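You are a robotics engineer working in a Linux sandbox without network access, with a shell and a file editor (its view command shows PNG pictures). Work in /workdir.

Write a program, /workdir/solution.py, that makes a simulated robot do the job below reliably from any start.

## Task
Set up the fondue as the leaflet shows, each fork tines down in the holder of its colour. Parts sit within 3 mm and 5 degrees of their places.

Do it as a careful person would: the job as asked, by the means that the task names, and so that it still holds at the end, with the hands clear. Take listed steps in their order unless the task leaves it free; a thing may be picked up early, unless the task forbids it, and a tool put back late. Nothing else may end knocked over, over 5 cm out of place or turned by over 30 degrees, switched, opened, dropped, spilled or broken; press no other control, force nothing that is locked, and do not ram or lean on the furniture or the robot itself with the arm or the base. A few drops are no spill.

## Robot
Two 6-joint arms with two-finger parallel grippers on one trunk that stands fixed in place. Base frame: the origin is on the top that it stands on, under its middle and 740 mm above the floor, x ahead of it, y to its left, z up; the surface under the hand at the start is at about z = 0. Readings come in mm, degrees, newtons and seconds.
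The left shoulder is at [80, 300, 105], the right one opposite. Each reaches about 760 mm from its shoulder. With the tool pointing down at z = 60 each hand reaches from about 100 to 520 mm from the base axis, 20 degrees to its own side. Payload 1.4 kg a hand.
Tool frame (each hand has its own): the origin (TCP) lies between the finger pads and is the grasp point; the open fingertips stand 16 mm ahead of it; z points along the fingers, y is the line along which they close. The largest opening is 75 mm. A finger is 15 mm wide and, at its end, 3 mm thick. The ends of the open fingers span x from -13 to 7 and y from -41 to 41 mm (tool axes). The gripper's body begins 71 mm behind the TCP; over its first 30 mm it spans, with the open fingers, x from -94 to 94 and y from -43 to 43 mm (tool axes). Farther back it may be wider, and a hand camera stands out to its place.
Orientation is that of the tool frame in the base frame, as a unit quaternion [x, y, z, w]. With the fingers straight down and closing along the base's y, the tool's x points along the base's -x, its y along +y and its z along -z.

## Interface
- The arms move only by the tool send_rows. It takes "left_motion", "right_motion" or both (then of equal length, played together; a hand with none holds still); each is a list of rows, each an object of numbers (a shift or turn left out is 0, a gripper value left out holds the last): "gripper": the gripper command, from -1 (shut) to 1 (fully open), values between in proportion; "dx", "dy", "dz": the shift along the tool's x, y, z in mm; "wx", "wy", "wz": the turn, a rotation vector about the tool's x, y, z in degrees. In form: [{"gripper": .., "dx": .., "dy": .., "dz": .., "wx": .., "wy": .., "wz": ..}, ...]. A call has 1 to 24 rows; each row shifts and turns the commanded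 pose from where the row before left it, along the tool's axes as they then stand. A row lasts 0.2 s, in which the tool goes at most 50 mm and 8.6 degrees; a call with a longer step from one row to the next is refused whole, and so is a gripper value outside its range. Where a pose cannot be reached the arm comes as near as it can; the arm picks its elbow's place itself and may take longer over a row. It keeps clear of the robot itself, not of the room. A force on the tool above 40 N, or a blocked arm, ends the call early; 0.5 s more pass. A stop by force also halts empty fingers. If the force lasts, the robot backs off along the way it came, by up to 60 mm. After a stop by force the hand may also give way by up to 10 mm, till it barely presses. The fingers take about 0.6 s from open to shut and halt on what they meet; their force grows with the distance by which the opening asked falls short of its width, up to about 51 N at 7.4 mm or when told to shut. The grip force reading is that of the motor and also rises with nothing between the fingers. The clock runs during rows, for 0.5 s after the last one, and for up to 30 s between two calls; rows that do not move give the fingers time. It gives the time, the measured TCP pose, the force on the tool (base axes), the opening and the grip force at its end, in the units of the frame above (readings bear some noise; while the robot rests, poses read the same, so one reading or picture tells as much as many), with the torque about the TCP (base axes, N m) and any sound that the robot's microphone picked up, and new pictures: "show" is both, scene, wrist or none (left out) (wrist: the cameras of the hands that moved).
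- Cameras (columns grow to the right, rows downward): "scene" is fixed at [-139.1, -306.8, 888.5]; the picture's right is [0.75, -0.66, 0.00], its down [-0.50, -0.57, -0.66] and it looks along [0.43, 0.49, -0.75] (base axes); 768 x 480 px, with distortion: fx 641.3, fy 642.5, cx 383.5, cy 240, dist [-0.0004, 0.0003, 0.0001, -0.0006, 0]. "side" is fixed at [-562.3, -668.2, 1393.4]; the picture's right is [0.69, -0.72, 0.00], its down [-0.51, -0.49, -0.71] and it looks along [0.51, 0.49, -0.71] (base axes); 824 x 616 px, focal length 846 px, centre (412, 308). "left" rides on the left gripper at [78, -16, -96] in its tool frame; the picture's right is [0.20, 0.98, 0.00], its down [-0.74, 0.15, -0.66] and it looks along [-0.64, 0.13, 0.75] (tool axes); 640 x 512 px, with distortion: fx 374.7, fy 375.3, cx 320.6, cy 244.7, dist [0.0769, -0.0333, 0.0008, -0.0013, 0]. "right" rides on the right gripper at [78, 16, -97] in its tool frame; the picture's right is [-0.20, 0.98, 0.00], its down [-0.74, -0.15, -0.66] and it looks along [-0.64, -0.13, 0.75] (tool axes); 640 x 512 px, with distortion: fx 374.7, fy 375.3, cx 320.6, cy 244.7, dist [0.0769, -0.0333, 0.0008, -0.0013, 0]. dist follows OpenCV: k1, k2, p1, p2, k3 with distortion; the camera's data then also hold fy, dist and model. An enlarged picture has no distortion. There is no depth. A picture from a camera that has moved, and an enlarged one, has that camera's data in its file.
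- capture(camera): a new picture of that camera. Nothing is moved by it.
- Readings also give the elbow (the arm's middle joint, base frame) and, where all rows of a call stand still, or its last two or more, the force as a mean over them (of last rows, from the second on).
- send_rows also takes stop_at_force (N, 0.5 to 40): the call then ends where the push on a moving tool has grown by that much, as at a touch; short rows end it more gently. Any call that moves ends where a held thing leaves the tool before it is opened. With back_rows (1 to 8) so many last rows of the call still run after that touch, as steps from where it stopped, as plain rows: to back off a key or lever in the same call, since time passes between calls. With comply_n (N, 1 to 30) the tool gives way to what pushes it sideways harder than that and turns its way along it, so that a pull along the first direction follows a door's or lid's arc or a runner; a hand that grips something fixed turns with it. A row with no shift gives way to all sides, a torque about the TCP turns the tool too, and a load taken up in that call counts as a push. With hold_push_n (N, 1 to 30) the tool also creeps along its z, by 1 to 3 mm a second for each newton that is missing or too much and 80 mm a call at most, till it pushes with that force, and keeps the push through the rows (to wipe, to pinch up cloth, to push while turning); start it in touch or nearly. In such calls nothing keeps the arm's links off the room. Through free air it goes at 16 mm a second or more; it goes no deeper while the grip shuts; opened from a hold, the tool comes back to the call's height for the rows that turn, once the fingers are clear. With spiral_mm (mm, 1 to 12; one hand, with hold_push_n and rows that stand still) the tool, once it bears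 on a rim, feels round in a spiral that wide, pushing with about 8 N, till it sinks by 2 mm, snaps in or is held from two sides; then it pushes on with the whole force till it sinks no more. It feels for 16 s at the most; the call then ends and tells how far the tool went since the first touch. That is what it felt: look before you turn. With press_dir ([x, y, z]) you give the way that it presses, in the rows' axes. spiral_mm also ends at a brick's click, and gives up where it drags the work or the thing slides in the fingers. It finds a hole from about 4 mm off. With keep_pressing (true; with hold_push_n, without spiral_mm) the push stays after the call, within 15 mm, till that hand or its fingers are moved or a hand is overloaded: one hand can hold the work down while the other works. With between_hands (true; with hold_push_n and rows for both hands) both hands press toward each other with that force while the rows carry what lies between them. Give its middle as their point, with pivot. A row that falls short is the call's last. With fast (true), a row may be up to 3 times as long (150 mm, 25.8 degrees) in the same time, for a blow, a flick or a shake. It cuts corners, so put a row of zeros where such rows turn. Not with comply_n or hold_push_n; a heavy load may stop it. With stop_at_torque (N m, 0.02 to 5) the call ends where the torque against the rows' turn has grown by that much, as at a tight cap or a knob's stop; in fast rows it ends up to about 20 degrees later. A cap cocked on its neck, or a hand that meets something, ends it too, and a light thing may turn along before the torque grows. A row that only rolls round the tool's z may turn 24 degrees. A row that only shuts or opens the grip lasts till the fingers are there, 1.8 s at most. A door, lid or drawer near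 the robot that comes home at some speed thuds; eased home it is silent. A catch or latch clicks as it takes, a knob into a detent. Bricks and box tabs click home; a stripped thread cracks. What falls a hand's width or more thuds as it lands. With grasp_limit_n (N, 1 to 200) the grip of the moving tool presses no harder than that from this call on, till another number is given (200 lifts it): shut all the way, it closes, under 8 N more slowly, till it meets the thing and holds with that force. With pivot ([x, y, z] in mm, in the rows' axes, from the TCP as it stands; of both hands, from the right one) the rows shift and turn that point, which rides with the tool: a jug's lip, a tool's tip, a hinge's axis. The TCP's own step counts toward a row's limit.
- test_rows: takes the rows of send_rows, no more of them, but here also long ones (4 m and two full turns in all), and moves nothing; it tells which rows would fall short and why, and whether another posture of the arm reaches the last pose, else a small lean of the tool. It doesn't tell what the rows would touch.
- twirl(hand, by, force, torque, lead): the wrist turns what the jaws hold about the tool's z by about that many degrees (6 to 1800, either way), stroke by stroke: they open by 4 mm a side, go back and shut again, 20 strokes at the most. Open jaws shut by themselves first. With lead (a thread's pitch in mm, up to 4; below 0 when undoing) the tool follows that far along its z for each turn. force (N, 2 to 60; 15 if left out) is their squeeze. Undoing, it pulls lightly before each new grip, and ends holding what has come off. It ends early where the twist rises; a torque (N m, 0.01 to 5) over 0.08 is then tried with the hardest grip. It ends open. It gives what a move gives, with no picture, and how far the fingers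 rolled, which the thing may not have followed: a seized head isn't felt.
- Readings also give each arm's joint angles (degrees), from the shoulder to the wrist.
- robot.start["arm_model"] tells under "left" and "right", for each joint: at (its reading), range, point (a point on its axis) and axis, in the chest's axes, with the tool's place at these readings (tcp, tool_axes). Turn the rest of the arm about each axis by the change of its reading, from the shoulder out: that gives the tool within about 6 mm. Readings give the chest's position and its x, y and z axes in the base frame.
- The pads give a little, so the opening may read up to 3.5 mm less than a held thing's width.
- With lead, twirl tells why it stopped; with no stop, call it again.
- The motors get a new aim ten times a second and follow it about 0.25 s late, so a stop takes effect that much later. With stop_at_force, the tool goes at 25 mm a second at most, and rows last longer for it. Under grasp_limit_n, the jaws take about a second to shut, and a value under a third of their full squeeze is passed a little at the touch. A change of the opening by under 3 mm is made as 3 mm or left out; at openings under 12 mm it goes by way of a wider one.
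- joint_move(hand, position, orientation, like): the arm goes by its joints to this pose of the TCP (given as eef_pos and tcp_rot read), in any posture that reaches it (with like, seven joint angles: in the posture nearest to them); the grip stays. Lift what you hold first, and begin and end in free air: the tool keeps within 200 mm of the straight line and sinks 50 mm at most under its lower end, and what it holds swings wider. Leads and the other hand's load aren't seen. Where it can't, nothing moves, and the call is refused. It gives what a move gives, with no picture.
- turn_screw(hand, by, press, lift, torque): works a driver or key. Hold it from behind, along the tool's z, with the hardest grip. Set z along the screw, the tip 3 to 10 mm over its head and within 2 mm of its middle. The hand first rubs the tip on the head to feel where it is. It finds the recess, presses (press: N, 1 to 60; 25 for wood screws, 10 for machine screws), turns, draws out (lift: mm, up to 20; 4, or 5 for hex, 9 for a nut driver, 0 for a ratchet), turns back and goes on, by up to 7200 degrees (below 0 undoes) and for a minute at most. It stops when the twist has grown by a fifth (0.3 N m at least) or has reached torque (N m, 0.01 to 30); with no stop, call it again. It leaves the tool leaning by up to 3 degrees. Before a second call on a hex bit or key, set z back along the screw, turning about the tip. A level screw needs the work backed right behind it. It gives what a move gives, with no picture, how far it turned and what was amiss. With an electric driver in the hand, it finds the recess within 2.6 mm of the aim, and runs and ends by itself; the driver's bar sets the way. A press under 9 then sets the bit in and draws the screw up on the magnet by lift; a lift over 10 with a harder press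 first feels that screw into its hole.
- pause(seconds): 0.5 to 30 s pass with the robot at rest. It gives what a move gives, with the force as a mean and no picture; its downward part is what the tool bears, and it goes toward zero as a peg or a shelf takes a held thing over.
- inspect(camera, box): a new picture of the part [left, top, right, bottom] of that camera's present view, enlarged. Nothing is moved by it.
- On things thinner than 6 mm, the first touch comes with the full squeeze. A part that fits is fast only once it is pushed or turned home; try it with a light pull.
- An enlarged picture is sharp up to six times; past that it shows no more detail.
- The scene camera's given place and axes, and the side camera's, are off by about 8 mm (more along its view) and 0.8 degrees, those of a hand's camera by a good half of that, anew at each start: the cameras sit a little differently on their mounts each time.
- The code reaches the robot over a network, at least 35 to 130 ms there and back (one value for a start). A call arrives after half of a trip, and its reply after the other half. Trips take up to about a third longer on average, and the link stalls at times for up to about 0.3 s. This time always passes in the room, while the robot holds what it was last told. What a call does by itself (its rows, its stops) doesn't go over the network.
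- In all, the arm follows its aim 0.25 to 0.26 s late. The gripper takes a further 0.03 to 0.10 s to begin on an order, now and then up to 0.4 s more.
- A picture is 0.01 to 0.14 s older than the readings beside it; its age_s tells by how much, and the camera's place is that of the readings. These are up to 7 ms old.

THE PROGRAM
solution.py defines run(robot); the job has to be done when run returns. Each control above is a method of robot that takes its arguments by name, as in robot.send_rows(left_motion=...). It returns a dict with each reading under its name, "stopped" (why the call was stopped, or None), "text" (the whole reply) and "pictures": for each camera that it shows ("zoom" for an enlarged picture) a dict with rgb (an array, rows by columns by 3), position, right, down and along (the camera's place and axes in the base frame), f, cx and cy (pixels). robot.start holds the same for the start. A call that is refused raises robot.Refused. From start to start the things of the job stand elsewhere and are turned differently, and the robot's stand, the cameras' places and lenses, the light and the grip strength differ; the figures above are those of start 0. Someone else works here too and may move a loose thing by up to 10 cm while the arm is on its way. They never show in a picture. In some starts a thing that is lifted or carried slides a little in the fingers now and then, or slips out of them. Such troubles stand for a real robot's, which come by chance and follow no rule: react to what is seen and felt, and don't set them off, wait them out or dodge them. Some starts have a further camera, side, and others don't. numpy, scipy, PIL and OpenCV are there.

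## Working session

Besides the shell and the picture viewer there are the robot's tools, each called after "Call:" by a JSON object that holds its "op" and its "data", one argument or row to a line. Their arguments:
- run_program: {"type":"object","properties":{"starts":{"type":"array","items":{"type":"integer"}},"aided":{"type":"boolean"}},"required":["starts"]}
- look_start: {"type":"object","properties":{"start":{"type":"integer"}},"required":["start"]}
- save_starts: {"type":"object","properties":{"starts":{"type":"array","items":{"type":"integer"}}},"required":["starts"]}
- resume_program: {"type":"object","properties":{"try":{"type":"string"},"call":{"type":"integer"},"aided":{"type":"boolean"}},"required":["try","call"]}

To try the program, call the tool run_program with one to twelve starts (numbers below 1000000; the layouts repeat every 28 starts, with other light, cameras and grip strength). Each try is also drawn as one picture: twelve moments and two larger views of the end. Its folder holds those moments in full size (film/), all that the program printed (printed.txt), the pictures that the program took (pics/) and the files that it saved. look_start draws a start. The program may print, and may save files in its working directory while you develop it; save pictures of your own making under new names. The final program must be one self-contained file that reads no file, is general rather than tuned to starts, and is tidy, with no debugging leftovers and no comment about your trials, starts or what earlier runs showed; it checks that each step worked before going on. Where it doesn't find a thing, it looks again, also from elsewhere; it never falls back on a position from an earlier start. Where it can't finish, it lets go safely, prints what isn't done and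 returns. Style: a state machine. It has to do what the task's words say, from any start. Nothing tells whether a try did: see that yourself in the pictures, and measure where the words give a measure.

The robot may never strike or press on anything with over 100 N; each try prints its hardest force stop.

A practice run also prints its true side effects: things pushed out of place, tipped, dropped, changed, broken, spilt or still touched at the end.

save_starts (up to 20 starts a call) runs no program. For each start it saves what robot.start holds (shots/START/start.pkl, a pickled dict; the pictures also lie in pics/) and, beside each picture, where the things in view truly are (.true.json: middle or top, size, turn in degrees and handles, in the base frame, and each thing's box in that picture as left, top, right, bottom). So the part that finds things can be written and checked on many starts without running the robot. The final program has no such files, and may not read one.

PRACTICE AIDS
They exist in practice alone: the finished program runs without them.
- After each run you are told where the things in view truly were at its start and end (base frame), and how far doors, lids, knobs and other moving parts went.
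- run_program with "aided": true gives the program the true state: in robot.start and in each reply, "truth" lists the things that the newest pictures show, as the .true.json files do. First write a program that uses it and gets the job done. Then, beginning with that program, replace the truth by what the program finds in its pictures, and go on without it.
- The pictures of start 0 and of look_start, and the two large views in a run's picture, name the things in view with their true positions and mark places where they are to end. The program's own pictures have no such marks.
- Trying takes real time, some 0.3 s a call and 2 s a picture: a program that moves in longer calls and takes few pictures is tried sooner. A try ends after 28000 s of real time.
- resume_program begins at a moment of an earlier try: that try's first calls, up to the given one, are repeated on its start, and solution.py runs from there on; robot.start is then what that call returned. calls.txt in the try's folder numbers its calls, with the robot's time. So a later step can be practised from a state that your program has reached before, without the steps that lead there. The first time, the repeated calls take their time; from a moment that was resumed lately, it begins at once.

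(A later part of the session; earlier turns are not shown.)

```bash
cd /workdir/dev/src; cat d_see.py e_find.py g_things.py
```

```text
# ---------------------------------------------------------------- pictures, and fitting shapes to their edges

def camera_pose(picture):
    return tidy(pose(np.c_[picture["right"], picture["down"], picture["along"]], picture["position"]))


def in_sight(points, eye, things):
    """Which points none of these things hides from eye."""
    seen = np.ones(len(points), bool)
    for thing in things:
        T = thing.world
        rays, middle = points[seen] - eye, carry(T, thing.shape.middle) - eye
        share = np.clip(rays @ middle / (rays * rays).sum(1), 0, 1)
        passing = norm(rays * share[:, None] - middle) < thing.shape.radius + 5
        if passing.any():
            passing[passing] = thing.shape.hides(carry(inv(T), rays[passing] + eye), carry(inv(T), eye), thing.grow)
            seen[seen] = ~passing
    return seen


class View(Frame):
    """A picture, taken by a camera's frame among the robot's parts that block its sight."""

    def __init__(self, picture, camera, blockers):
        super().__init__(parent=camera)
        eye = self.world[:3, 3]
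        self.blockers = [b for b in blockers if b.shape.distance(carry(inv(b.world), [eye]))[0] > 5]
        self.rgb = picture["rgb"]
        self.f = np.array([picture["f"], picture.get("fy", picture["f"])])
        self.centre = np.array([picture["cx"], picture["cy"]])
        self.dist = picture.get("dist", np.zeros(5))
        self.size = np.array(self.rgb.shape[1::-1])
        self.levels = [cv2.GaussianBlur(np.sqrt(self.rgb.astype(np.float32) + 4) * 16, (0, 0), 0.7)]
        for _ in range(3):
            self.levels.append(cv2.pyrDown(self.levels[-1]))

    def project(self, points):
        """Pixels and depths of points in the room."""
        local = carry(inv(self.world), points)
        depth = local[..., 2]
        a, b = (np.clip(local[..., i] / np.maximum(depth, 1), -1.2, 1.2) for i in (0, 1))
        k1, k2, p1, p2, _ = self.dist
        r = a * a + b * b
        gain = 1 + k1 * r + k2 * r * r
        bent = np.stack([a * gain + 2 * p1 * a * b + p2 * (r + 2 * a * a), b * gain + 2 * p2 * a * b + p1 * (r + 2 * b * b)], -1)
        return bent * self.f + self.centre, depth

    def sees(self, points, things=()):
        """Which points lie in the picture, hidden neither by the robot nor by these things."""
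        pixels, depth = self.project(points)
        seen = (depth > 20) & (pixels > 3).all(-1) & (pixels < self.size - 4).all(-1)
        seen[seen] = in_sight(points[seen], self.world[:3, 3], [*self.blockers, *things])
        return seen

    def shows(self, thing, others):
        """The share of a thing's edges that lies in the picture with nothing else before it."""
        points = thing.shape.edges(carry(inv(thing.world), self.world[:3, 3]), 4)[0]
        return self.sees(carry(thing.world, points), others).mean()

    def sample(self, pixels, level=0):
        flat = (pixels.reshape(-1, pixels.shape[-2], 2) / 2 ** level).astype(np.float32)
        values = cv2.remap(self.levels[level], flat, None, cv2.INTER_LINEAR, borderMode=cv2.BORDER_REPLICATE)
        return values.reshape(*pixels.shape[:-1], 3)

    def colours(self, points, things=()):
        """The colours of those of the points that can be seen."""
        points = points[self.sees(points, things)]
        return self.sample(self.project(points)[0][None])[0] if len(points) else np.zeros((0, 3))


class Trace:
    """The visible edge points of a thing in a view."""

    def __init__(self, view, thing, others, spacing=6):
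        T, eye = thing.world, view.world[:3, 3]
        scale = norm(carry(T, thing.shape.middle) - eye) / view.f[0]
        points, tangents = thing.shape.edges(carry(inv(T), eye), max(spacing * scale, 1.0))
        points, tangents = carry(T, points), tangents @ T[:3, :3].T
        keep = view.sees(points, others) & (np.abs((unit(points - eye) * tangents).sum(1)) < 0.985)
        self.view, self.keep, self.points = view, keep, points[keep]
        self.pixels = view.project(self.points)[0]
        self.along = unit(view.project(self.points + 0.1 * tangents[keep])[0] - self.pixels)
        self.normal = self.along[:, ::-1] * (1, -1)
        pull = ((view.project(self.points + 0.1 * np.eye(3)[:, None])[0] - self.pixels) * self.normal).sum(2).T / 0.1
        self.slopes = np.c_[pull, np.cross(self.points - T[:3, 3], pull) * RAD]     # pixels for each mm and degree

    def search(self, reach, count=5):
        """Offsets and strengths of the clearest picture edges within reach across each point."""
        level = int(np.clip(np.ceil(np.log2(reach / 20)), 0, 3))
        step = 2 ** level
        across = np.arange(-int(reach / step) - 2, int(reach / step) + 3) * step
        along = np.array([-2.5, -1.25, 0, 1.25, 2.5]) * min(step, 2)
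        spots = (self.pixels[:, None, None] + along[:, None, None] * self.along[:, None, None]
                 + across[:, None] * self.normal[:, None, None])
        values = self.view.sample(spots, level)
        rise = norm(((values[:, :, 2:] - values[:, :, :-2]) / 2).mean(1))
        sideways = norm(values[:, -1, 1:-1] - values[:, 0, 1:-1]) / (along[-1] - along[0]) * step
        left, mid, right = rise[:, :-2], rise[:, 1:-1], rise[:, 2:]
        peak = (mid > left) & (mid >= right) & (sideways[:, 1:-1] < 0.7 * mid)
        offset = across[2:-2] + step * 0.5 * (right - left) / np.maximum(2 * mid - left - right, 1e-6)
        above = np.maximum(mid - np.clip(2.2 * np.percentile(rise, 25), 1.0, 4.0), 0)
        strength = peak * above / (above + 4)
        best = np.argsort(-strength, 1)[:, :count]
        return np.take_along_axis(offset, best, 1), np.take_along_axis(strength, best, 1), step


class Fit:
    """The step (with a prior covariance, sought over spread) that lays a thing's edges on those in a view."""

    POINT_SHARE = 0.2       # neighbouring edge points err alike, so each counts for only so much
    STRAY = 0.08            # the weight of the chance that a point has no edge in the picture

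    def __init__(self, view, thing, others, prior, spread=None, starts=24):
        self.view, self.thing, self.others = view, thing, others
        self.firmness, self.information = np.linalg.inv(prior + 1e-6 * np.eye(6)), np.zeros((6, 6))
        self.step, self.share, self.count, self.gain = np.zeros(6), 0.0, 0, 0.0
        spread = prior if spread is None else np.linalg.inv(self.firmness + np.diag(np.power(spread, -2.0)))
        for _ in range(6):
            reach = self.improve(spread, starts)
            if reach <= 5:
                break
            spread, starts = spread / 9 + (reach > 12) * self.cov * 8 / 9, max(1, starts // 3)
        if reach:
            self.improve(self.cov, 1)

    @property
    def cov(self):
        return np.linalg.inv(self.firmness + self.information)

    @property
    def placed(self):
        return Frame(changed(self.thing.world, self.step), shape=self.thing.shape)

    def improve(self, spread, starts):
        placed = self.placed
        trace = Trace(self.view, placed, [placed, *self.others])
        self.count = len(trace.points)
        if self.count < 8:
            self.share = 0.0
            return 0
        J = trace.slopes
        reach = np.clip(2.5 * np.percentile(np.sqrt(((J @ spread) * J).sum(1)), 80), 4, 150)
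        offsets, strengths, fine = trace.search(reach)
        steps = np.random.default_rng(0).normal(size=(starts, 6)) @ np.linalg.cholesky(spread + 1e-9 * np.eye(6)).T
        steps[0] = 0
        squares = (J[:, :, None] * J[:, None, :]).reshape(len(J), -1)
        for width in np.r_[np.geomspace(max(reach / 4, fine), 0.8 * fine, 8), [0.8 * fine] * 3]:
            miss = (offsets - (steps @ J.T)[:, :, None]) / width
            match = strengths * np.exp(-0.5 * np.minimum(miss * miss, 60))
            total = match.sum(2) + self.STRAY
            weight = self.POINT_SHARE * match / total[:, :, None] / width ** 2
            information = (weight.sum(2) @ squares).reshape(starts, 6, 6)
            pull = (weight * offsets).sum(2) @ J - self.firmness @ self.step
            steps = np.linalg.solve(information + self.firmness, pull[:, :, None])[:, :, 0]
        moved = steps + self.step
        gain = self.POINT_SHARE * np.log(total / self.STRAY).sum(1) - 0.5 * ((moved @ self.firmness) * moved).sum(1)
        best = gain.argmax()
        self.step = change(self.thing.world, changed(placed.world, steps[best]))
        self.information, self.gain, self.share = information[best], gain[best], (total[best] > 2 * self.STRAY).mean()
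        return reach
# ---------------------------------------------------------------- finding a thing anywhere on the table

# Each colour's ranges of brightness, of red over green and of green over blue, as logarithms against the table's own.
TINTS = {"dark": ((-9, -0.35), (-0.2, 0.22), (-0.2, 0.22)), "plain": ((-9, 9), (-0.2, 0.22), (-0.25, 0.25)),
         "white": ((0.08, 9), (-0.15, 0.15), (-0.15, 0.15)), "cream": ((-0.6, 9), (0, 0.22), (0.02, 0.32)),
         "red": ((-9, 9), (0.25, 9), (-0.15, 0.4)), "brass": ((-9, 9), (0, 0.5), (0.35, 9)),
         "yellow": ((-0.45, 9), (-0.15, 0.35), (0.4, 9)), "green": ((-9, 9), (-9, -0.25), (0.15, 9)),
         "blue": ((-9, 9), (-9, 0), (-9, -0.28)), "table": ((-0.42, 0.22), (-0.1, 0.1), (-0.13, 0.13))}
TABLE_STEP, TABLE_SIZE = 20.0, (34, 62)
TABLE = np.column_stack(grid(*map(np.arange, TABLE_SIZE), [0])) * TABLE_STEP + (40, -440, 0)
CELL = 3.0


def has_colour(values, table, colour):
    if colour == "painted":
        return np.any([has_colour(values, table, each) for each in COLOURS], 0)
    if colour.startswith("not "):
        return ~has_colour(values, table, colour[4:])
    ratios = (values / table) ** 2
    tint = np.log(np.stack([ratios.mean(-1), ratios[..., 0] / ratios[..., 1], ratios[..., 1] / ratios[..., 2]], -1))
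    low, high = np.transpose(TINTS[colour])
    return ((tint > low) & (tint < high)).all(-1)


def colour_match(view, table, thing, others):
    """The share of a thing's visible marks that have their colour, in the group that does worst; the first has to show."""
    groups = [has_colour(view.colours(carry(thing.world, points), others), table, colour) for colour, points in thing.shape.marks]
    return min(group.mean() for group in groups if len(group) >= 3) if len(groups[0]) >= 3 else 0


def likely_poses(view, table, thing, others, count=3):
    """The poses on the table in which a thing best matches a view's colours and the run of its edges."""
    eye = view.world[:3, 3]
    spots = TABLE[view.sees(TABLE) & (norm(TABLE - eye) < 1.9 * view.f[0])]
    if len(spots) < 4:
        return []
    turns = rz(thing.table_turns) @ thing.at_rest
    above = carry(inv(thing.at_rest), 1000 * UP)
    edges, tangents = thing.shape.edges(above, thing.shape.radius / 7)
    shown = ~thing.shape.hides(edges, above, -0.25) & (np.abs(tangents @ unit(above)) < 0.2)
    edges, tangents = carry(turns, edges[shown]), tangents[shown] @ turns[:, :3, :3].swapaxes(1, 2)
    margin = int(norm(edges[0, :, :2]).max() / CELL) + 6
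    xs, ys = (np.arange(low - margin * CELL, high + (margin + 1) * CELL, CELL) for low, high in zip(spots.min(0), spots.max(0)[:2]))
    level = int(np.clip(np.log2(CELL * view.f[0] / np.median(norm(spots - eye))), 0, 2))

    @functools.cache
    def layer(z):
        """The picture laid flat at a height, and where it shows that height."""
        points = np.stack(np.broadcast_arrays(xs[:, None], ys, z), -1)
        few = points[1::3, 1::3]
        seen = view.sees(few.reshape(-1, 3), others).reshape(few.shape[:2]).astype(np.float32)
        return view.sample(view.project(points)[0], level), cv2.resize(seen, (len(ys), len(xs)))

    colours = np.zeros((len(turns), len(xs) - 2 * margin, len(ys) - 2 * margin), np.float32)
    for colour, points in thing.shape.marks:
        points = carry(turns, points)
        values, seen = layer(round(points[0, :, 2].mean()))
        match = cv2.dilate(has_colour(values, table, colour).astype(np.float32), np.ones((3, 3))) * seen + 0.45 * (1 - seen)
        match /= points.shape[1] * len(thing.shape.marks)
        for total, cells in zip(colours, np.rint(points[..., :2] / CELL).astype(int) + margin):
            for i, j in cells:
                total += match[i:i + total.shape[0], j:j + total.shape[1]]
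    kept = np.flatnonzero(colours > 0.66)
    kept = kept[np.argsort(-colours.flat[kept])[:50000]]
    k, i, j = np.unravel_index(kept, colours.shape)
    score = colours.flat[kept]

    heights = 4 * np.rint(edges[0, :, 2] / 4)
    cells = np.rint(edges[..., :2] / CELL).astype(int) + margin
    for z in np.unique(heights) if len(kept) else ():
        values, seen = layer(z)
        slope = cv2.Sobel(values, -1, 0, 1) + 1j * cv2.Sobel(values, -1, 1, 0)
        run = seen * (slope ** 2).sum(2) / ((np.abs(slope) ** 2).sum(2) + 60 ** 2)
        for n in np.flatnonzero(heights == z):
            across = (tangents[:, n, 1] + 1j * tangents[:, n, 0]) ** 2
            score += (run[i + cells[k, n, 0], j + cells[k, n, 1]] * across[k]).real / len(heights)

    poses, found = at(xs[i + margin], ys[j + margin], 0) @ turns[k], []
    while len(score) and score.max() > 1.05 and len(found) < count:
        found.append(poses[score.argmax()])
        score[(norm(poses[:, :2, 3] - found[-1][:2, 3]) < 15) & (angle_between(poses[:, :3, 0], found[-1][:3, 0]) < 90)] = 0
    return found
# ---------------------------------------------------------------- the things, their seats and the ways to hold them

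# A grip is the tool's pose in the thing's frame. The fingers come and go along out, and overlap the thing by depth.
Grip = collections.namedtuple("Grip", "pose out depth width opening cost kind")
ROUND = 15          # the steps in which turns about a thing's own axis are tried
TURNS = np.arange(0, 360, ROUND)


def pinch(floor, tilt, contact=0):
    """The tool over a pinch along y: its fingertips reach down to floor and are centred so far above that."""
    return at(-contact * np.tan((21 - tilt) * RAD), 0, floor + 6 * abs(np.sin(tilt * RAD))) @ ry(180 - tilt) @ at(-1, 0, -16)


def upright_grips(shape, width, opening, floor, contact=0, offset=0, lean=0):
    """Grips from above, across the thing's middle or else on its wall, which lies offset from that and may lean."""
    return [Grip(rz(yaw) @ at(0, side * offset, floor) @ rx(-side * lean) @ pinch(0, tilt, contact), UP,
                 shape.high[2] - floor, width, opening, 0.06 * abs(tilt - 12) * (2 if offset else 1), "top")
            for tilt in range(-10, 51, 10) for side in ((1, -1) if offset else (1,)) for yaw in TURNS]


def fork_grips():
    """Grips across the foot of a lying fork's handle (whose y points up), and along the handle from its end."""
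    across = [Grip(up(104) @ rz(spin) @ rx(-90) @ rz(flip) @ pinch(-4.5, tilt), np.array([0, 1, 0]), 11, 12, 28,
                   0.04 * (abs(tilt) + abs(spin)), "offer" if flip * (tilt - 10) < 0 else "across")
              for flip in (90, -90) for tilt in (-15, 0, 15, 30) for spin in (-20, -10, 0, 10, 20)]
    along = [Grip(rz(yaw) @ pinch(122, tilt), UP, 35, 12, 34, 0.3 * (tilt - 12), "take") for tilt in (12, 16, 20, 26) for yaw in TURNS]
    return across + along


class Thing(Frame):
    """A part of the set. It looks the same again after a turn by period about its own axis."""

    at_rest = on_table = np.eye(4)
    FOUND = np.array([30, 30, 0.3, 0.2, 0.2, 20])       # the doubt about a pose that comes from a search
    FALLEN = np.array([30, 30, 12, 8, 8, 20])

    def __init__(self, name, shape, period, weight=0.0, grips=(), support=None, offset=None, depth=0.0):
        """Its seat lies at offset on its support, and it sinks into that by depth."""
        super().__init__(shape=shape)
        self.name, self.period, self.weight, self.grips = name, period, weight, grips
        self.support, self.offset, self.depth = support, offset, depth
        self.known, self.missing, self.fallen, self.placed = False, True, False, False
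        self.origin = None          # where it was last picked up
        self.table_turns = np.arange(0, period, 4) if period > ROUND else np.zeros(1)

    @property
    def place(self):
        """Where it belongs on the slate."""
        return self.support.place + self.offset if self.support else np.zeros(3)

    def correct(self, step):
        if self.period == ROUND:
            axis = self.T[:3, 2]
            step = np.r_[step[:3], step[3:] - axis * (axis @ step[3:])]
        super().correct(step)


class Fork(Thing):
    at_rest = up(17) @ rx(87) @ up(-120)
    on_table = up(6) @ rx(88) @ up(-120)
    FOUND = np.array([30, 30, 4, 1.5, 1.5, 20])

    def __init__(self, colour, slate):
        super().__init__(colour + " fork", fork_shape(colour), ROUND, 0.2, fork_grips(), slate, None, HOLDER_TOP - HOLDER_FLOOR)
        self.table_turns = np.arange(0, 360, 4)

    def correct(self, step):
        super().correct(step)
        if self.parent is None:
            self.face(UP)

    def face(self, direction):
        """Turns the frame about the fork's axis till its y is nearest to a direction in the parent's axes."""
        self.T = self.T @ rz(bearing(direction @ self.T[:3, :3]) - 90)


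def fondue_set():
    """The slate, the stack in the leaflet's order, and the forks."""
    slate = Thing("slate", SLATE, 360)
    burner = Thing("burner", BURNER, ROUND, 1.5, upright_grips(BURNER, 56, 75, 9), slate, (SEAT, 0, SLATE_TOP), 6)
    ring = Thing("flame ring", FLAME_RING, 45, 0.5, upright_grips(FLAME_RING, 56, 75, 2.5), burner, (0, 0, 23.3), 8)
    stand = Thing("stand", STAND, 120, 2.8, upright_grips(STAND, 26, 46, 52, 10, 49), slate, (SEAT, 0, SLATE_TOP), 12)
    pot = Thing("pot", POT, 180, 4, upright_grips(POT, 5, 26, 36, 19, 49.3, 6.4), stand, (0, 0, 64), 7)
    guard = Thing("splash guard", GUARD, ROUND, 1.3, upright_grips(GUARD, 68, 75, 17), pot, (0, 0, 49.1), 7)
    lid = Thing("lid", LID, ROUND, 0.7, upright_grips(LID, 22, 44, 14), guard, (0, 0, 18.6), 6)
    return slate, [burner, ring, stand, pot, guard, lid], [Fork(colour, slate) for colour in COLOURS]
```

```bash
cd /workdir/dev/src; cat f_arm.py h_room.py
```

```text
# ---------------------------------------------------------------- the arms

UPPER_ARM, FOREARM, FOREARM_BEND, WRIST_LINK, HAND_LENGTH, HAND_OFFSET = 264.0, 245.0, 60.0, 74.0, 166.6, 44.0
LOWEST, HIGHEST = np.array([-140, -88, 29, -88, -88, -118]), np.array([140, 118, 175, 88, 88, 118])
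JOINT_AXES = (2, 1, 1, 1, 0, 2)
LINK_WEIGHTS = ((0, (0, 0, 0)), (14, (0, 0, 132)), (10, (-55, 0, 122)), (4.7, (0, 0, 50)), (4, (0, 0, 40)), (8, (4, 0, 72)))
FULL_GAP = 75.0


def link_poses(q):
    """Poses of the six links and of the tool against the arm's foot."""
    q, T, poses = np.asarray(q), np.eye(4), []
    steps = (0, 0, 0), (20, 0, 0), (0, 0, UPPER_ARM), (-FOREARM_BEND, 0, FOREARM), (0, 0, WRIST_LINK), (0, 0, 0)
    for i, (step, axis) in enumerate(zip(steps, JOINT_AXES)):
        T = T @ at(*step) @ about(axis, q[..., i])
        poses.append(T)
    return [*poses, T @ at(HAND_OFFSET, 0, HAND_LENGTH)]


def joint_angles(T):
    """The joint angles for tool poses against the arm's foot; the elbow's is 0 where they are out of reach."""
    wrist = (T @ at(-HAND_OFFSET, 0, -HAND_LENGTH))[..., :3, 3]
    swing = bearing(wrist)
    R = rz(-swing) @ T
    yaw = -np.arcsin(np.clip(R[..., 1, 2], -1, 1)) / RAD
    pitch = wrap(np.arctan2(R[..., 0, 2], R[..., 2, 2]) / RAD - 150) + 150
    roll = bearing((rx(-yaw) @ ry(-pitch) @ R)[..., 0])
    out = norm(wrist[..., :2]) - 20 - WRIST_LINK * np.sin(pitch * RAD)
    up = wrist[..., 2] - WRIST_LINK * np.cos(pitch * RAD)
    forearm = np.hypot(FOREARM, FOREARM_BEND)
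    fold = (out ** 2 + up ** 2 - UPPER_ARM ** 2 - forearm ** 2) / (2 * UPPER_ARM * forearm)
    bend = np.arccos(np.clip(fold, -1, 1))
    shoulder = (np.arctan2(out, up) - np.arctan2(forearm * np.sin(bend), UPPER_ARM + forearm * np.cos(bend))) / RAD
    elbow = (bend + np.arctan2(FOREARM_BEND, FOREARM)) / RAD * (np.abs(fold) < 0.98)
    return np.stack([swing, shoulder, elbow, pitch - shoulder - elbow, yaw, roll], -1)


class Tool(Frame):
    """Where a hand truly is. Each joint differs from its reading by an offset, a bend under load, backlash and play."""

    OFFSET, BEND, LASH, PLAY, LOAD = (slice(i, min(i + 6, 25)) for i in range(0, 25, 6))
    PLAY_SIGMAS = np.array([0.06, 0.05, 0.05, 0.08, 0.08, 0.08])
    SIGMAS = np.r_[1.2, 1.2, 1.5, 2.2, 2.2, 2.2, 0, 0.04, 0.05, 0.25, 0.6, 0, [0.04] * 6, PLAY_SIGMAS, 0]

    def __init__(self, foot, read):
        super().__init__(parent=foot)
        self.values = np.zeros(25)
        self.values[self.BEND], self.values[self.LASH] = (0, 0.03, 0.04, 0.4, 1.2, 0), (-0.11, -0.01, 0, -0.02, -0.07, -0.03)
        self.read, self.heading, self.load_place = read, np.zeros(6), np.zeros(3)
        self.correct(0)

    def torques(self, q):
        """Gravity's torques on the joints (N m): from the arm itself, and from each newton of a load."""
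        poses = link_poses(q)
        origins, axes = (np.array([T[:3, k] for T, k in zip(poses, columns)]) for columns in ([3] * 6, JOINT_AXES))
        places = np.array([carry(T, place) for T, (_, place) in zip(poses, LINK_WEIGHTS)] + [carry(poses[6], self.load_place)])
        each = (np.cross(places[:, None] - origins, -UP) * axes).sum(2) / 1000
        return np.array([weight for weight, _ in LINK_WEIGHTS]) @ np.tril(each[:6]), each[6]

    def errors(self, q):
        own, load = self.torques(q)
        v = self.values
        return v[self.OFFSET] + v[self.BEND] * (own + v[self.LOAD] * load) + v[self.LASH] * self.heading + v[self.PLAY]

    def correct(self, step):
        self.values += step
        self.q = self.read + self.errors(self.read)
        self.poses = link_poses(self.q)
        self.T = self.poses[6]

    def slopes(self):
        J = np.array([np.r_[np.cross(T[:3, k], self.T[:3, 3] - T[:3, 3]) * RAD, T[:3, k]] for T, k in zip(self.poses, JOINT_AXES)]).T
        own, load = self.torques(self.read)
        return np.c_[J, J * (own + self.values[self.LOAD] * load), J * self.heading, J, J @ (self.values[self.BEND] * load)]

    def follow(self, read, belief):
        moved, self.read = read - self.read, read
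        self.heading = np.clip(self.heading + moved / 0.1, -1, 1)
        keep = np.exp(-np.sqrt(norm(moved) / 10))
        self.values[self.PLAY] *= keep
        belief.loosen(self.slots[self.PLAY], self.PLAY_SIGMAS * np.sqrt(1 - keep ** 2), keep)
        self.correct(0)

    def bear(self, weight, place, belief):
        self.values[self.LOAD], self.load_place = weight, place
        belief.loosen(self.slots[self.LOAD], [weight / 2], 0)
        self.correct(0)


class Stopped(Exception):
    """The robot ended a move early."""


class Arm:
    GIVE = np.array([0, 0.28, 0.28, 7, 7, 7])           # degrees by which the motors give way for each N m of a load
    STICK = np.array([0.5, 0.5, 0.7, 1.1, 1.1, 1.1])    # degrees by which friction may hold the joints off their command
    MOST_TRIM = np.array([10, 10, 10, 3, 3, 3])

    def __init__(self, robot, belief, name, team):
        self.robot, self.belief, self.name, self.team = robot, belief, name, team
        self.side = 1 if name == "left" else -1
        self.drawn_foot = at(60, 300 * self.side, 104.8)
        self.foot = belief.add(Frame(self.drawn_foot), (2, 2, 4, 0.7, 0.9, 0.2))
        self.command = self.read_pose(robot.start)
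        self.tool = belief.add(Tool(self.foot, joint_angles(inv(self.drawn_foot) @ self.command)), Tool.SIGMAS)
        mount = inv(self.command) @ camera_pose(robot.start["pictures"][name])
        self.camera = belief.add(Frame(mount, self.tool), (4, 3, 5.5, 0.35, 0.35, 0.35))
        self.body = PALM, camera_housing(self.side)
        self.body_skin = np.vstack([shape.skin(3, 0.2) for shape in self.body])
        self.held, self.grip, self.weight, self.trim = None, None, 0.0, np.zeros(6)
        self.note(robot.start)

    def read_pose(self, reply):
        return pose(Rotation.from_quat(reply[self.name + "_tcp_rot"]).as_matrix(), reply[self.name + "_eef_pos"])

    def note(self, reply):
        self.tool.follow(joint_angles(inv(self.drawn_foot) @ self.read_pose(reply)), self.belief)
        self.gap = reply[self.name + "_finger_gap"]

    def distrust(self):
        """Opens the calibration to correction again."""
        self.belief.loosen(self.tool.slots[Tool.OFFSET], 0.15 * Tool.SIGMAS[Tool.OFFSET])

    def parts(self, q=None, gap=None):
        """The fingers, the hand's body and the links, as they stand now or at other joint angles."""
        poses = self.tool.poses if q is None else link_poses(q)
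        return [Frame(poses[6], self.foot, fingers(round(gap or self.gap, 1)), 1.0),
                *[Frame(poses[6], self.foot, shape, 2.0) for shape in self.body],
                *[Frame(T, self.foot, shape) for T, shape in zip(poses, LINKS)]]

    def angles(self, poses):
        return joint_angles(inv(self.foot.world) @ poses)

    def leeway(self, q):
        """Degrees to the nearest joint limit."""
        read = q - self.tool.errors(self.tool.read)
        return np.minimum(read - LOWEST, HIGHEST - read).min(-1)

    def bear(self, thing):
        """Reckons from now on with the weight of this thing in the hand, or with none."""
        self.weight = thing.weight if thing else 0.0
        self.tool.bear(self.weight, carry(thing.T, thing.shape.middle) if thing else np.zeros(3), self.belief)

    def sag(self, read):
        return self.GIVE * self.weight * self.tool.torques(read)[1]

    def commanded(self):
        return joint_angles(inv(self.drawn_foot) @ self.command)

    def rebase(self):
        """The robot may shift its command unasked; in free air it can't lie far from where the arm has come to rest."""
        lag = self.tool.read - self.sag(self.tool.read) - self.commanded()
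        self.command = self.drawn_foot @ link_poses(self.commanded() + lag - lag.clip(-self.STICK, self.STICK))[6]

    def send(self, path, gap=None, **options):
        """Moves through these true joint angles, one row each."""
        reads = [q - self.tool.errors(q - self.tool.errors(q)) for q in path]
        return self.play(self.drawn_foot @ link_poses([read - self.sag(read) for read in reads])[6], gap, **options)

    def play(self, commands, gap=None, **options):
        for first in range(0, len(commands), 24):
            rows = []
            for command in commands[first:first + 24]:
                step, self.command = inv(self.command) @ command, command
                rows.append(dict(zip(("dx", "dy", "dz", "wx", "wy", "wz"), np.r_[step[:3, 3], turn_of(step[:3, :3])].tolist())))
                if gap is not None:
                    rows[-1]["gripper"] = float(np.clip(2 * gap / FULL_GAP - 1, -1, 1))
            reply = self.robot.send_rows(**{self.name + "_motion": rows}, **options)
            for arm in self.team:
                arm.note(reply)
            if reply["stopped"]:
                self.command, self.trim = self.read_pose(reply), np.zeros(6)
                raise Stopped(reply["stopped"])
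        return reply

    def rest(self, rows=1, gap=None, **options):
        return self.play([self.command] * rows, gap, **options)

    def aimed(self):
        """The true joint angles that the present command asks for."""
        read = self.commanded() + self.sag(self.commanded())
        return read + self.tool.errors(read)

    def swing(self, stops, speed=1.0, gap=None, **options):
        """Moves the joints evenly to each of these true angles in turn, easing in and out."""
        path, start = [], self.aimed()
        for stop in stops:
            for count in itertools.count(1):
                shares = np.arange(count + 1) / count
                leg = start + np.outer(0.3 * shares + 0.35 * (1 - np.cos(np.pi * shares)), stop - start)
                T = link_poses(leg)[6]
                steps = inv(T[:-1]) @ T[1:]
                if norm(steps[:, :3, 3]).max() < 44 * speed and norm(turn_of(steps[:, :3, :3])).max() < 8 * speed:
                    break
            path, start = [*path, *leg[1:]], stop
        self.trim = np.zeros(6)
        self.send(path, gap, **options)
        self.rebase()

    def slide(self, goal, pace=6.0, **options):
        """Moves the tool straight to a true pose, by so many mm in each row."""
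        start = self.foot.world @ link_poses(self.aimed())[6]
        way = change(start, changed(goal, self.trim))
        count = int(max(norm(way[:3]) / pace, norm(way[3:]) / min(pace / 2, 6))) + 1
        self.send(self.angles(np.array([changed(start, way * (i + 1) / count) for i in range(count)])), **options)

    def draw_off(self, shift):
        """Moves the tool straight into free air."""
        self.slide(at(*shift) @ self.tool.world)
        self.rebase()

    def settle(self, goal, point, within, tries=4, **options):
        """Slides to a true pose and trims till a point that rides with the tool is within so many mm of its place."""
        for _ in range(tries):
            self.slide(goal, **options)
            error = change(self.tool.world @ at(*point), goal @ at(*point))
            if norm(error[:3]) < within and norm(error[3:]) < 0.5 + within:
                break
            step = lever(-goal[:3, :3] @ point) @ (error * (0.7, 0.7, 0.7, 0.5, 0.5, 0.5))
            self.trim = np.clip(self.trim + step, -self.MOST_TRIM, self.MOST_TRIM)
        return error
# ---------------------------------------------------------------- the room: clearance, routes and places to look from

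class Setback(Exception):
    """A step did not work out."""


def framed(cameras, spots, distance):
    """Which spots lie within distance and well inside the pictures of these hand cameras, clear of shut fingers."""
    local = carry(inv(cameras), spots)
    across, down = (local[..., i] / local[..., 2].clip(1) for i in (0, 1))
    return (np.abs(across) < 0.72) & (down > -0.54) & (down < np.minimum(1.2 * np.abs(across) - 0.22, 0.25)) & (norm(local) < distance)


def shortest_way(lengths, risks, toll, patience):
    """A way from stop 0 to stop 1 with a small sum of lengths and tolls. The more tolls were asked, the more risks are shunned."""
    costs = np.full(lengths.shape, np.nan)
    while True:
        asked = np.isfinite(costs).sum() / 4 + np.isinf(costs).sum() / 2
        hopes = np.where(np.isnan(costs), lengths * (1 + asked * risks) if asked < patience else np.inf, costs)
        totals, before = dijkstra(hopes, indices=1, return_predecessors=True)
        if totals[0] == np.inf:
            return None
        way = [0]
        while way[-1] != 1:
            way.append(before[way[-1]])
        untried = [leg for leg in chain(way) if np.isnan(costs[leg])]
        if not untried:
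            return way
        i, j = max(untried, key=lambda leg: hopes[leg])
        costs[i, j] = costs[j, i] = lengths[i, j] + toll(i, j)


class Room:
    LOW_CLUTTER, HIGH_CLUTTER = 170, 290      # how high things that are not part of the set may stand, near and far
    SWEEP = np.array([9, 9, 8, 5, 4, 3])      # mm that the hand moves for each degree of each joint, at most
    SCATTER = np.array([12, 10, 15, 15, 15, 25])

    def __init__(self, robot):
        self.belief, self.arms = Belief(), []
        self.arms += [Arm(robot, self.belief, name, self.arms) for name in ("left", "right")]
        self.slate, self.stack, self.forks = fondue_set()
        self.things = [self.belief.add(thing, np.ones(6)) for thing in (self.slate, *self.stack, *self.forks)]
        self.mast = Frame(shape=MAST)
        self.bare_votes, self.under = np.zeros(len(TABLE)), np.zeros(len(TABLE), bool)
        self.openness = np.full(TABLE_SIZE, -60.0)
        self.finger_skin = fingers(0).skin(3, 0.2)
        self.link_skins = [shape.skin(40) for shape in LINKS]
        self.random = np.random.default_rng(0)

    @property
    def bare(self):
        return self.bare_votes > 0

    def other(self, arm):
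        return self.arms[arm is self.arms[0]]

    def standing(self, without=()):
        return [thing for thing in self.things if thing.known and thing not in without]

    def obstacles(self, arm):
        return [*self.standing([arm.held]), self.mast, *self.other(arm).parts()]

    def claim(self, things):
        """Maps the ground that is bare or under these things; something unknown may stand on the rest, if that is wide."""
        for thing in things:
            self.under |= KDTree(carry(thing.world, thing.shape.surface)[:, :2]).query(TABLE[:, :2])[0] < 14
        unknown = np.pad(~(self.bare | self.under).reshape(TABLE_SIZE), 3, constant_values=True)
        unknown = ndimage.binary_opening(unknown, np.ones((3, 3)))[3:-3, 3:-3]
        if not unknown.all():
            signed = ndimage.distance_transform_edt(~unknown) - ndimage.distance_transform_edt(unknown)
            self.openness = TABLE_STEP * (signed - np.sign(signed) / 2)

    def room_from_clutter(self, arm, points):
        """Distance of each point from where something unknown may stand."""
        reach = norm(points[..., :2] - arm.foot.world[:2, 3])
        height = np.clip(self.LOW_CLUTTER + 1.4 * (reach - 330), self.LOW_CLUTTER, self.HIGH_CLUTTER)
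        cells = np.moveaxis((points - TABLE[0])[..., :2] / TABLE_STEP, -1, 0)
        return np.maximum(points[..., 2] - height, ndimage.map_coordinates(self.openness, cells, order=1, cval=-60))

    @staticmethod
    def nearest(points, obstacles):
        """Distance of each point from the nearest of the obstacles."""
        room, flat = np.full(points.shape[:-1], 45.0), points.reshape(-1, 3)
        low, high = flat.min(0), flat.max(0)
        for obstacle in obstacles:
            T = obstacle.world
            middle = carry(T, obstacle.shape.middle)
            if norm(middle - middle.clip(low, high)) < obstacle.shape.radius + 45:
                room = np.minimum(room, obstacle.shape.distance(carry(inv(T), flat)).reshape(room.shape))
        return room

    def clearance(self, arm, q, gap, obstacles, load=None, floor=0):
        """The room round each point of an arm, its hand and its load at these joint angles: from what is known, and from clutter."""
        poses = [arm.foot.world @ T for T in link_poses(q)]
        points = np.vstack([self.finger_skin + np.outer(np.sign(self.finger_skin[:, 1] + 1e-9), (0, gap / 2, 0)), arm.body_skin])
        pads = 0.07 * (norm(points[:, [0, 2]]) - 25).clip(0)
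        if load:
            points, pads = np.vstack([points, carry(load.T, load.shape.surface)]), np.r_[pads, np.zeros(len(load.shape.surface))]
        points = carry(poses[6], points)
        own = np.minimum(*(LINKS[i].distance(carry(inv(poses[i]), points)) for i in (0, 1)))
        upper_arm, *links = (carry(poses[i], self.link_skins[i]) for i in (1, 2, 3, 4))
        room = np.minimum(np.minimum(points[..., 2] - floor, own), self.nearest(points, obstacles)) - pads
        room = np.c_[room, self.nearest(np.concatenate([upper_arm, *links], 1), obstacles) - 10]
        return room, self.room_from_clutter(arm, np.concatenate([points, *links], 1))

    def room_to_move(self, arm, q):
        return [room.min(1) for room in self.clearance(arm, q, arm.gap, self.obstacles(arm), arm.held, 15)]

    @staticmethod
    def raised(arm, q, level):
        """Joint angles that bring the tool up to a level, unturned if the arm can do that."""
        T = link_poses(q)[6]
        rise = max(level - T[2, 3], 0)
        straight = joint_angles(up(rise) @ T)
        return straight if arm.leeway(straight) > 2 else q - (0, rise / norm(T[:2, 3]) / RAD, 0, 0, 0, 0)

    def route(self, arm, goal):
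        """Joint angles to pass through on the shortest clear way to the goal, found in a map of likely stops."""
        ends = np.array([arm.aimed(), goal])
        hands, spare = link_poses(ends)[6][:, :3, 3], np.array(self.room_to_move(arm, ends))

        def tolls(q):
            """What it costs to pass at these angles: near its ends a way may be about as tight as they are."""
            away = norm(link_poses(q)[6][:, None, :3, 3] - hands)
            wanted = np.minimum((spare[:, None] - 1.5 + 0.12 * away).min(2), 22)
            lack, exposure = (wanted - self.room_to_move(arm, q)).clip(0)
            return np.where(lack > 0.4 * wanted[0].clip(0), np.inf, 6 * lack + exposure + 0.1 * exposure ** 2)

        def toll(a, b):
            path, total = np.linspace(a, b, int(np.abs(b - a) @ self.SWEEP / 16) + 4)[1:-1], 0
            for part in (path[1::2], path[::2]):
                total += tolls(part).sum() if total < np.inf else 0
            return total

        if arm.leeway(goal) < 0:
            raise Setback(f"the {arm.name} arm can't reach that far")
        if toll(*ends) < 3:
            return [goal]
        highs = np.array([[self.raised(arm, q, max(hand[2] + rise, hands[:, 2].max() + rise - 60)) for q, hand in zip(ends, hands)]
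                          for rise in (20, 45, 80, 130, 200)])
        stops = np.vstack([ends, *highs, highs.mean(1)])
        for count in (120, 300):
            shares, spreads = self.random.uniform(-0.3, 1.3, (count, 1)).clip(0, 1), self.random.uniform(0.1, 2, (count, 1))
            drawn = ends[0] + shares * (ends[1] - ends[0]) + spreads * self.random.normal((0, -15, 0, 0, 0, 0), self.SCATTER, (count, 6))
            stops = np.vstack([stops, drawn[arm.leeway(drawn) > 2]])
            stops = stops[np.r_[True, True, tolls(stops[2:]) < 3]]
            low = np.exp(-link_poses((stops[:, None] + stops) / 2)[6][..., 2, 3] / 70)
            way = shortest_way(norm((stops[:, None] - stops) * self.SWEEP) / 16 + 4, 0.1 * low, lambda i, j: toll(stops[i], stops[j]), count)
            if way:
                return list(stops[way[1:]])
        raise Setback(f"no clear way for the {arm.name} arm")

    def go(self, arm, goal):
        arm.swing(self.route(arm, goal), 0.5 if arm.held else 0.9)

    def park(self, arm):
        goal = np.array([10 * arm.side, -25, 85, 75, 0, 0])
        if np.abs(arm.aimed() - goal).max() > 5:
            self.go(arm, goal)

    def vantage(self, arm, spots, weights, distance, liking=lambda eyes: 1, slant=45):
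        """Joint angles from which the hand's camera sees most of these spots, and how much that is worth."""
        count, random = 6000, self.random
        aims = spots[random.choice(len(spots), count, p=weights / weights.sum())]
        cameras = (pose(p=aims) @ rz(random.uniform(0, 360, count)) @ ry(180 - random.uniform(0, slant, count))
                   @ up(-distance * random.uniform(0.8, 1.25, count)) @ rz(random.uniform(0, 360, count))
                   @ rx(-random.uniform(8, 24, count)))
        q = arm.angles(cameras @ inv(arm.camera.T))
        reachable = arm.leeway(q) > 4
        cameras, q = cameras[reachable], q[reachable]
        eyes = cameras[:, :3, 3]
        worths = framed(cameras, spots, 1.6 * distance) * unit(eyes[:, None] - spots)[..., 2].clip(0) ** (90 / slant - 1) * weights
        factor = liking(eyes) * (1 - 0.001 * np.abs(q - arm.tool.q) @ (1, 1, 1, 0.5, 0.5, 0.3))
        order, best, screens = np.argsort(-worths.sum(1) * factor), (None, 0.0), self.obstacles(arm)
        for batch in np.array_split(order, len(order) // 50 + 1):
            if not len(batch) or worths[batch[0]].sum() * factor[batch[0]] <= 1.1 * best[1]:
                break
            for i in batch[np.minimum(*self.room_to_move(arm, q[batch])) > 22]:
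                worth = worths[i] @ in_sight(spots, eyes[i], screens) * factor[i]
                best = (q[i], worth) if worth > best[1] else best
        return best
```

```bash
cd /workdir/dev/src; cat i_watch.py j_plan.py
```

```text
# ---------------------------------------------------------------- keeping the belief up to date with the hands' cameras

class Watch(Room):
    EXPECTED, SOUGHT = 0.62, 0.75       # the share of its edges that a thing has to show, where it is expected and elsewhere
    NUDGE = np.array([2.5, 2.5, 1, 1, 1, 2])    # how far a thing may have been pushed and still be followed

    def __init__(self, robot):
        super().__init__(robot)
        self.holder_votes = np.zeros((len(HOLDERS), len(COLOURS)))

    def view(self, arm, blockers):
        picture = arm.rest(2, show="wrist")["pictures"][arm.name]
        return View(picture, arm.camera, [part for each in blockers for part in each.parts()])

    def sight_fingers(self, arm):
        """Finds how the hand's camera sits against its fingers."""
        for gap in (FULL_GAP, 40, 10):
            arm.rest(3, gap)
            view = self.view(arm, [])
            tips = Frame(parent=arm.tool, shape=fingers(arm.gap))
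            fit = Fit(view, tips, [], self.belief.doubt(tips, view), starts=60)
            if fit.share < self.SOUGHT:
                return False
            self.belief.learn(fit)
        return True

    def look(self, arm):
        """Takes in a new picture from a hand's camera, and gives the things that it shows."""
        view, things = self.view(arm, self.arms), self.standing()
        table = self.table_colour(view)
        things.sort(key=lambda thing: -len(Trace(view, thing, self.standing()).points))
        seen = [thing for thing in things if self.follow(arm, view, table, thing)]
        seen += [thing for thing in self.things if thing.missing and self.find(view, table, thing)]
        if self.slate in seen:
            self.read_holders(view, table)
        self.note_bare_table(view)
        return seen

    def follow(self, arm, view, table, thing):
        """Fits a thing where it is expected, or notes that it is missing there."""
        others, prior = self.standing([thing]), self.belief.doubt(thing, view)
        fit = Fit(view, thing, others, prior)
        loose, vague = thing.parent is None, np.trace(prior[:3, :3]) > 8 ** 2
        if fit.count >= 50 and fit.share < self.SOUGHT and not vague:
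            nudged = Fit(view, thing, others, prior + np.diag(self.NUDGE ** 2))
            if nudged.share > max(self.SOUGHT, fit.share + 0.15):
                fit = nudged
                self.belief.loosen(thing.slots, self.NUDGE)
        if vague:
            seen = fit.count >= 35 and fit.share > self.SOUGHT and (not loose or colour_match(view, table, fit.placed, others) >= 0.5)
        else:
            seen = fit.count >= 20 and fit.share > self.EXPECTED
        if seen:
            self.belief.learn(fit)
            thing.missing = False
        elif loose and not thing.missing and fit.count >= 30 and (vague or fit.share < 0.5) and view.shows(thing, others) > 0.7:
            thing.missing = True
            arm.distrust()
        return seen

    def find(self, view, table, thing):
        """Searches a whole view for a thing."""
        others = [other for other in self.standing([thing]) if other.parent is not thing and not other.missing]
        fits = []
        for doubt in (thing.FOUND, thing.FALLEN)[:1 + thing.fallen]:
            def fitted(T):
                probe = Frame(T, shape=thing.shape)
                return Fit(view, probe, others, self.belief.doubt(probe, view) + np.diag(np.square(doubt)), (4, 4, 6, 4, 4, 6))

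            for T in likely_poses(view, table, thing, others):
                fits.append(fitted(T))
                if fits[-1].share > 0.5 and ROUND < thing.period < 180:
                    fits += [fitted(T @ rz(spin)) for spin in range(ROUND, thing.period, ROUND)]
            fits = [fit for fit in fits if fit.share > self.SOUGHT and (fit.count > 150 or view.shows(fit.placed, others) > 0.8)
                    and colour_match(view, table, fit.placed, others) >= 0.5]
            if fits:
                fit = max(fits, key=lambda each: each.gain)
                thing.T, thing.known, thing.missing, fit.thing = fit.thing.T, True, False, thing
                self.belief.loosen(thing.slots, doubt, 0)
                self.belief.learn(fit)
                return True
        return False

    def read_holders(self, view, table):
        for votes, (x, y) in zip(self.holder_votes, HOLDERS):
            values = view.colours(carry(self.slate.world, circle(8, HOLDER_TOP + 0.5) + (x, y, 0)), self.standing())
            votes += [has_colour(values, table, colour).sum() for colour in COLOURS]
        order = max(itertools.permutations(range(len(HOLDERS))), key=lambda each: self.holder_votes[each, range(len(COLOURS))].sum())
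        if (self.holder_votes[order, range(len(COLOURS))] > 0.6 * self.holder_votes.sum(1)[list(order)] + 4).sum() >= len(COLOURS) - 1:
            for fork, holder in zip(self.forks, order):
                fork.offset = (*HOLDERS[holder], HOLDER_FLOOR)

    def table_colour(self, view, sure=False):
        """The table's colour in a view: where it is known to be bare, else beside the things, else (unless sure) anywhere."""
        beside = ndimage.binary_dilation(self.under.reshape(TABLE_SIZE), iterations=2).ravel() & ~self.under
        for spots in (self.bare, beside) if sure else (self.bare, beside, TABLE[:, 0] < 560):
            values = view.colours(TABLE[spots], self.standing())
            if len(values) >= 20:
                return np.median(values[values.sum(1) >= np.percentile(values.sum(1), 20)], 0)
        return None if sure else np.median(view.levels[3], (0, 1))

    def note_bare_table(self, view):
        self.claim([thing for thing in self.standing() if thing.parent is None])
        table = self.table_colour(view, True)
        shown = np.all([view.sees(TABLE + step, self.standing()) for step in circle(16, 0, 4)], 0)
        shown &= unit(view.world[:3, 3] - TABLE)[:, 2] > 0.6
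        if shown.any() and table is not None:
            values = view.sample(view.project(TABLE[shown, None] + np.column_stack(grid(*[np.arange(-10, 11, 2.5)] * 2, [0])))[0], 1)
            bare = ~shown
            bare[shown] = (np.ptp(values.mean(2), axis=1) < 0.08 * table.mean()) & has_colour(values, table, "table").all(1)
            bare = ndimage.binary_opening(bare.reshape(TABLE_SIZE), np.ones((3, 3))).ravel()
            self.bare_votes = np.clip(self.bare_votes + shown * np.where(bare, 1, -0.6), -3, 3)
            self.claim([])

    def look_for(self, things, most=14):
        """Looks from one place after another till these things are found; tells whether they are."""
        spots = TABLE[(TABLE % (2 * TABLE_STEP) == 0).all(1)]
        weights, eyes_tried = np.exp(-(norm((spots - (400, 180, 0)) / (290, 480, 1)) ** 4)), []
        for _ in range(most):
            lost = [thing for thing in things if thing.missing]
            if not lost:
                break
            near = [np.exp(-(norm(spots - carry(thing.world, thing.shape.middle)) / 130) ** 2) for thing in lost if thing.known]
            wanted = weights * (0.1 + 0.9 * (len(near) < len(lost)) + 10 * sum(near))

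            def liking(eyes):
                return np.prod([1 - 0.7 * np.exp(-(norm(eyes - eye) / 120) ** 2) for eye in eyes_tried], 0)

            (q, _), arm = max(((self.vantage(arm, spots, wanted, 380, liking), arm) for arm in self.arms), key=lambda each: each[0][1])
            if q is None:
                break
            self.park(self.other(arm))
            self.go(arm, q)
            if not arm.held and arm.gap > 15:
                arm.rest(3, 10)
            self.look(arm)
            eyes_tried.append(arm.camera.world[:3, 3])
            weights[framed(arm.camera.world, spots, 600)] *= 0.2
        return not any(thing.missing for thing in things)
# ---------------------------------------------------------------- choosing arms, grips, and places to pass things on

HOVER = 22          # how far clear of a thing the fingers stop for a first look, and a part over its seat
DETOUR = 12         # what a hand-over costs against other ways


def withdrawn(grip, distance):
    """The tool's pose in the thing's frame, so far back from a grip."""
    return at(*grip.out * distance) @ grip.pose


def ends(grips):
    """The tool's poses in the thing's frame at these grips, and where the way to them begins."""
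    return np.array([[withdrawn(grip, share * (grip.depth + HOVER)) for grip in grips] for share in (0, 1)])


class Planner(Watch):
    def seat(self, thing):
        """A thing's pose on its support."""
        return pose(self.slate.world[:3, :3], carry(thing.support.world, thing.offset))

    def target(self, thing):
        """Where to put a thing: as near to its place on the slate as to that on its support."""
        return (self.seat(thing) + self.slate.world @ at(*thing.place)) / 2

    @staticmethod
    def strain(arm, poses):
        """How near an arm comes to its limits in going through the poses along the first axis."""
        leeway = arm.leeway(arm.angles(poses)).min(0)
        return np.where(leeway > 3, 40 / leeway.clip(3), np.inf)

    def awkwardness(self, arm, poses, gap, obstacles):
        """The strain of these poses and how little room they leave; infinite where they can't be had."""
        costs = self.strain(arm, poses).ravel()
        for stage in poses.reshape(len(poses), -1, 4, 4):
            left = np.flatnonzero(np.isfinite(costs))
            for batch in np.array_split(left, len(left) // 300 + 1) if len(left) else ():
                room, from_clutter = self.clearance(arm, arm.angles(stage[batch]), gap, obstacles)
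                costs[batch] += np.where(room.min(1) > 0.3, 0.25 * np.exp(-room.clip(0) / 6).sum(1), np.inf)
                costs[batch] += 0.02 * (20 - from_clutter).clip(0, 60).sum(1)
        return costs.reshape(poses.shape[1:-2])

    def fixed(self, without):
        return [*self.standing([without]), self.mast]

    def pick_costs(self, arm, thing, T, grips):
        obstacles = [*self.fixed(thing), Frame(T, shape=thing.shape)]
        return self.awkwardness(arm, T @ ends(grips), max(grip.opening for grip in grips), obstacles) + [grip.cost for grip in grips]

    def put_costs(self, arm, thing, goals, grips, depth):
        """The cost of bringing a thing down to each goal (rows) with each grip (columns), and of leaving it there."""
        held, left = goals[:, None] @ ends(grips)[:, None]
        gap = min(grips[0].width + 12, FULL_GAP)
        return self.awkwardness(arm, np.array([held, left, up(depth + HOVER) @ held]), gap, self.fixed(thing))

    def seat_costs(self, arm, thing, grips):
        return self.put_costs(arm, thing, self.seat(thing) @ rz(np.arange(0, 360, thing.period)), grips, thing.depth)

    def best_taking(self, arm, thing):
        """The cost and the grip with which an arm would best take a fork from the other, to seat it."""
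        grips = [grip for grip in thing.grips if grip.kind == "take"][::len(TURNS)]
        if not grips:
            return np.inf, None
        costs = self.seat_costs(arm, thing, grips).min(0) + [grip.cost for grip in grips]
        return DETOUR + costs.min(), grips[costs.argmin()]

    def finish_costs(self, arm, thing):
        """For each of a thing's grips, the cost of seating it once this arm holds it so."""
        passed_on = np.where([grip.kind == "offer" for grip in thing.grips], self.best_taking(self.other(arm), thing)[0], np.inf)
        return np.minimum(self.seat_costs(arm, thing, thing.grips).min(0), passed_on)

    def best_pick(self, thing, whim):
        """The arm and the grip (give or take a whim) to pick a thing up with: to seat it, or to bring it within the other arm's reach."""
        picks = np.array([self.pick_costs(arm, thing, thing.world, thing.grips) for arm in self.arms])
        if not np.isfinite(picks).any():
            raise Setback(f"no hand can get at the {thing.name}")
        finishes = np.array([self.finish_costs(arm, thing) if np.isfinite(costs).any() else costs for arm, costs in zip(self.arms, picks)])
        costs = picks + finishes.clip(None, 1000) + self.random.uniform(0, whim, picks.shape)
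        arm, grip = np.unravel_index(costs.argmin(), costs.shape)
        return self.arms[arm], thing.grips[grip]

    @staticmethod
    def present_grip(arm):
        return arm.grip._replace(pose=inv(arm.held.T))

    def best_seating(self, arm):
        """The turn with which an arm best seats what it holds, or None if it can't."""
        costs = self.seat_costs(arm, arm.held, [self.present_grip(arm)])[:, 0]
        return rz(costs.argmin() * arm.held.period) if np.isfinite(costs).any() else None

    def free_spots(self, thing):
        """Poses in which a thing would lie on bare table, and how much room each leaves round it."""
        bare = self.bare | (self.nearest(TABLE + (0, 0, 5), [Frame(thing.origin, shape=thing.shape)]) < 1)
        bare &= self.nearest(TABLE + (0, 0, 5), self.fixed(thing)) > 10
        poses = (pose(p=TABLE[bare])[:, None] @ rz(TURNS) @ thing.on_table).reshape(-1, 4, 4)
        outlines = carry(poses, thing.shape.surface[::5]) * (1, 1, 0)
        return poses, KDTree(TABLE[~bare]).query(outlines)[0].min(1)

    def best_spot(self, arm, passing_on=True):
        """Where an arm should set down what it holds, for one of the arms to seat it from there."""
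        thing = arm.held
        if thing in self.forks:
            thing.face(-UP)
        grip = self.present_grip(arm)
        poses, room = self.free_spots(thing)
        costs = self.strain(arm, poses @ ends([grip])) + np.where(room > 22, 250 / room.clip(22, 70), np.inf)
        chosen = self.random.permutation(np.flatnonzero(np.isfinite(costs)))[:300]
        poses, costs, takers = poses[chosen], costs[chosen], []
        for taker in self.arms if passing_on else ():
            finishes = self.finish_costs(taker, thing)
            if np.isfinite(finishes).any():
                takers.append((taker, [each for each, cost in zip(thing.grips, finishes) if cost < np.inf], finishes[finishes < np.inf]))
        hopes = costs + np.min([(self.strain(taker, poses[:, None] @ ends(grips)[:, None]) + finishes).min(1)
                                for taker, grips, finishes in takers] or [0 * costs], 0)
        options = []
        for i in np.argsort(hopes)[:np.isfinite(hopes).sum()]:
            cost = costs[i] + self.put_costs(arm, thing, poses[i:i + 1], [grip], 0)[0, 0]
            if np.isfinite(cost) and takers:
                cost += min((self.pick_costs(taker, thing, poses[i], grips) + finishes).min() for taker, grips, finishes in takers)
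            options += [(cost, i)] * bool(np.isfinite(cost))
            if len(options) == 10:
                break
        if not options:
            raise Setback(f"no free spot for the {thing.name}")
        return poses[min(options)[1]]

    def best_meeting(self, giver, grip):
        """Joint angles at which one arm offers its fork, and the turn about it with which the other takes this grip."""
        taker, fork, count = self.other(giver), giver.held, 4000
        places = self.random.uniform((200, -120, 140), (460, 160, 340), (count, 3))
        forks = pose(Rotation.from_quat(self.random.normal(size=(count, 4))).as_matrix(), places) @ up(-grip.pose[2, 3])
        gives = forks @ ends([self.present_grip(giver)])
        costs = self.strain(giver, gives) + 0.01 * places[:, 2]
        forks, gives, costs = forks[costs < np.inf], gives[:, costs < np.inf], costs[costs < np.inf]
        takes = forks[:, None] @ rz(TURNS) @ ends([grip])[:, None]
        hopes, options = costs[:, None] + self.strain(taker, takes), []
        for i in np.argsort(hopes.min(1))[:np.isfinite(hopes.min(1)).sum()]:
            q = giver.angles(gives[0, i])
            if min(room.min() for room in self.clearance(giver, q[None], giver.gap, self.fixed(fork), fork)) > 30:
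                totals = costs[i] + self.awkwardness(taker, takes[:, i], grip.opening, [*self.fixed(fork), *giver.parts(q)])
                k = totals.argmin()
                if totals[k] < np.inf:
                    leaving = self.awkwardness(giver, gives[:, i:i + 1], giver.grip.opening, taker.parts(taker.angles(takes[0, i, k]), 12))
                    options += [(totals[k] + leaving[0], i, k)] * bool(leaving[0] < np.inf)
            if len(options) == 25:
                break
        if not options:
            raise Setback(f"the hands can't meet with the {fork.name}")
        _, i, k = min(options)
        return giver.angles(gives[0, i]), grip._replace(pose=rz(TURNS[k]) @ grip.pose)
```

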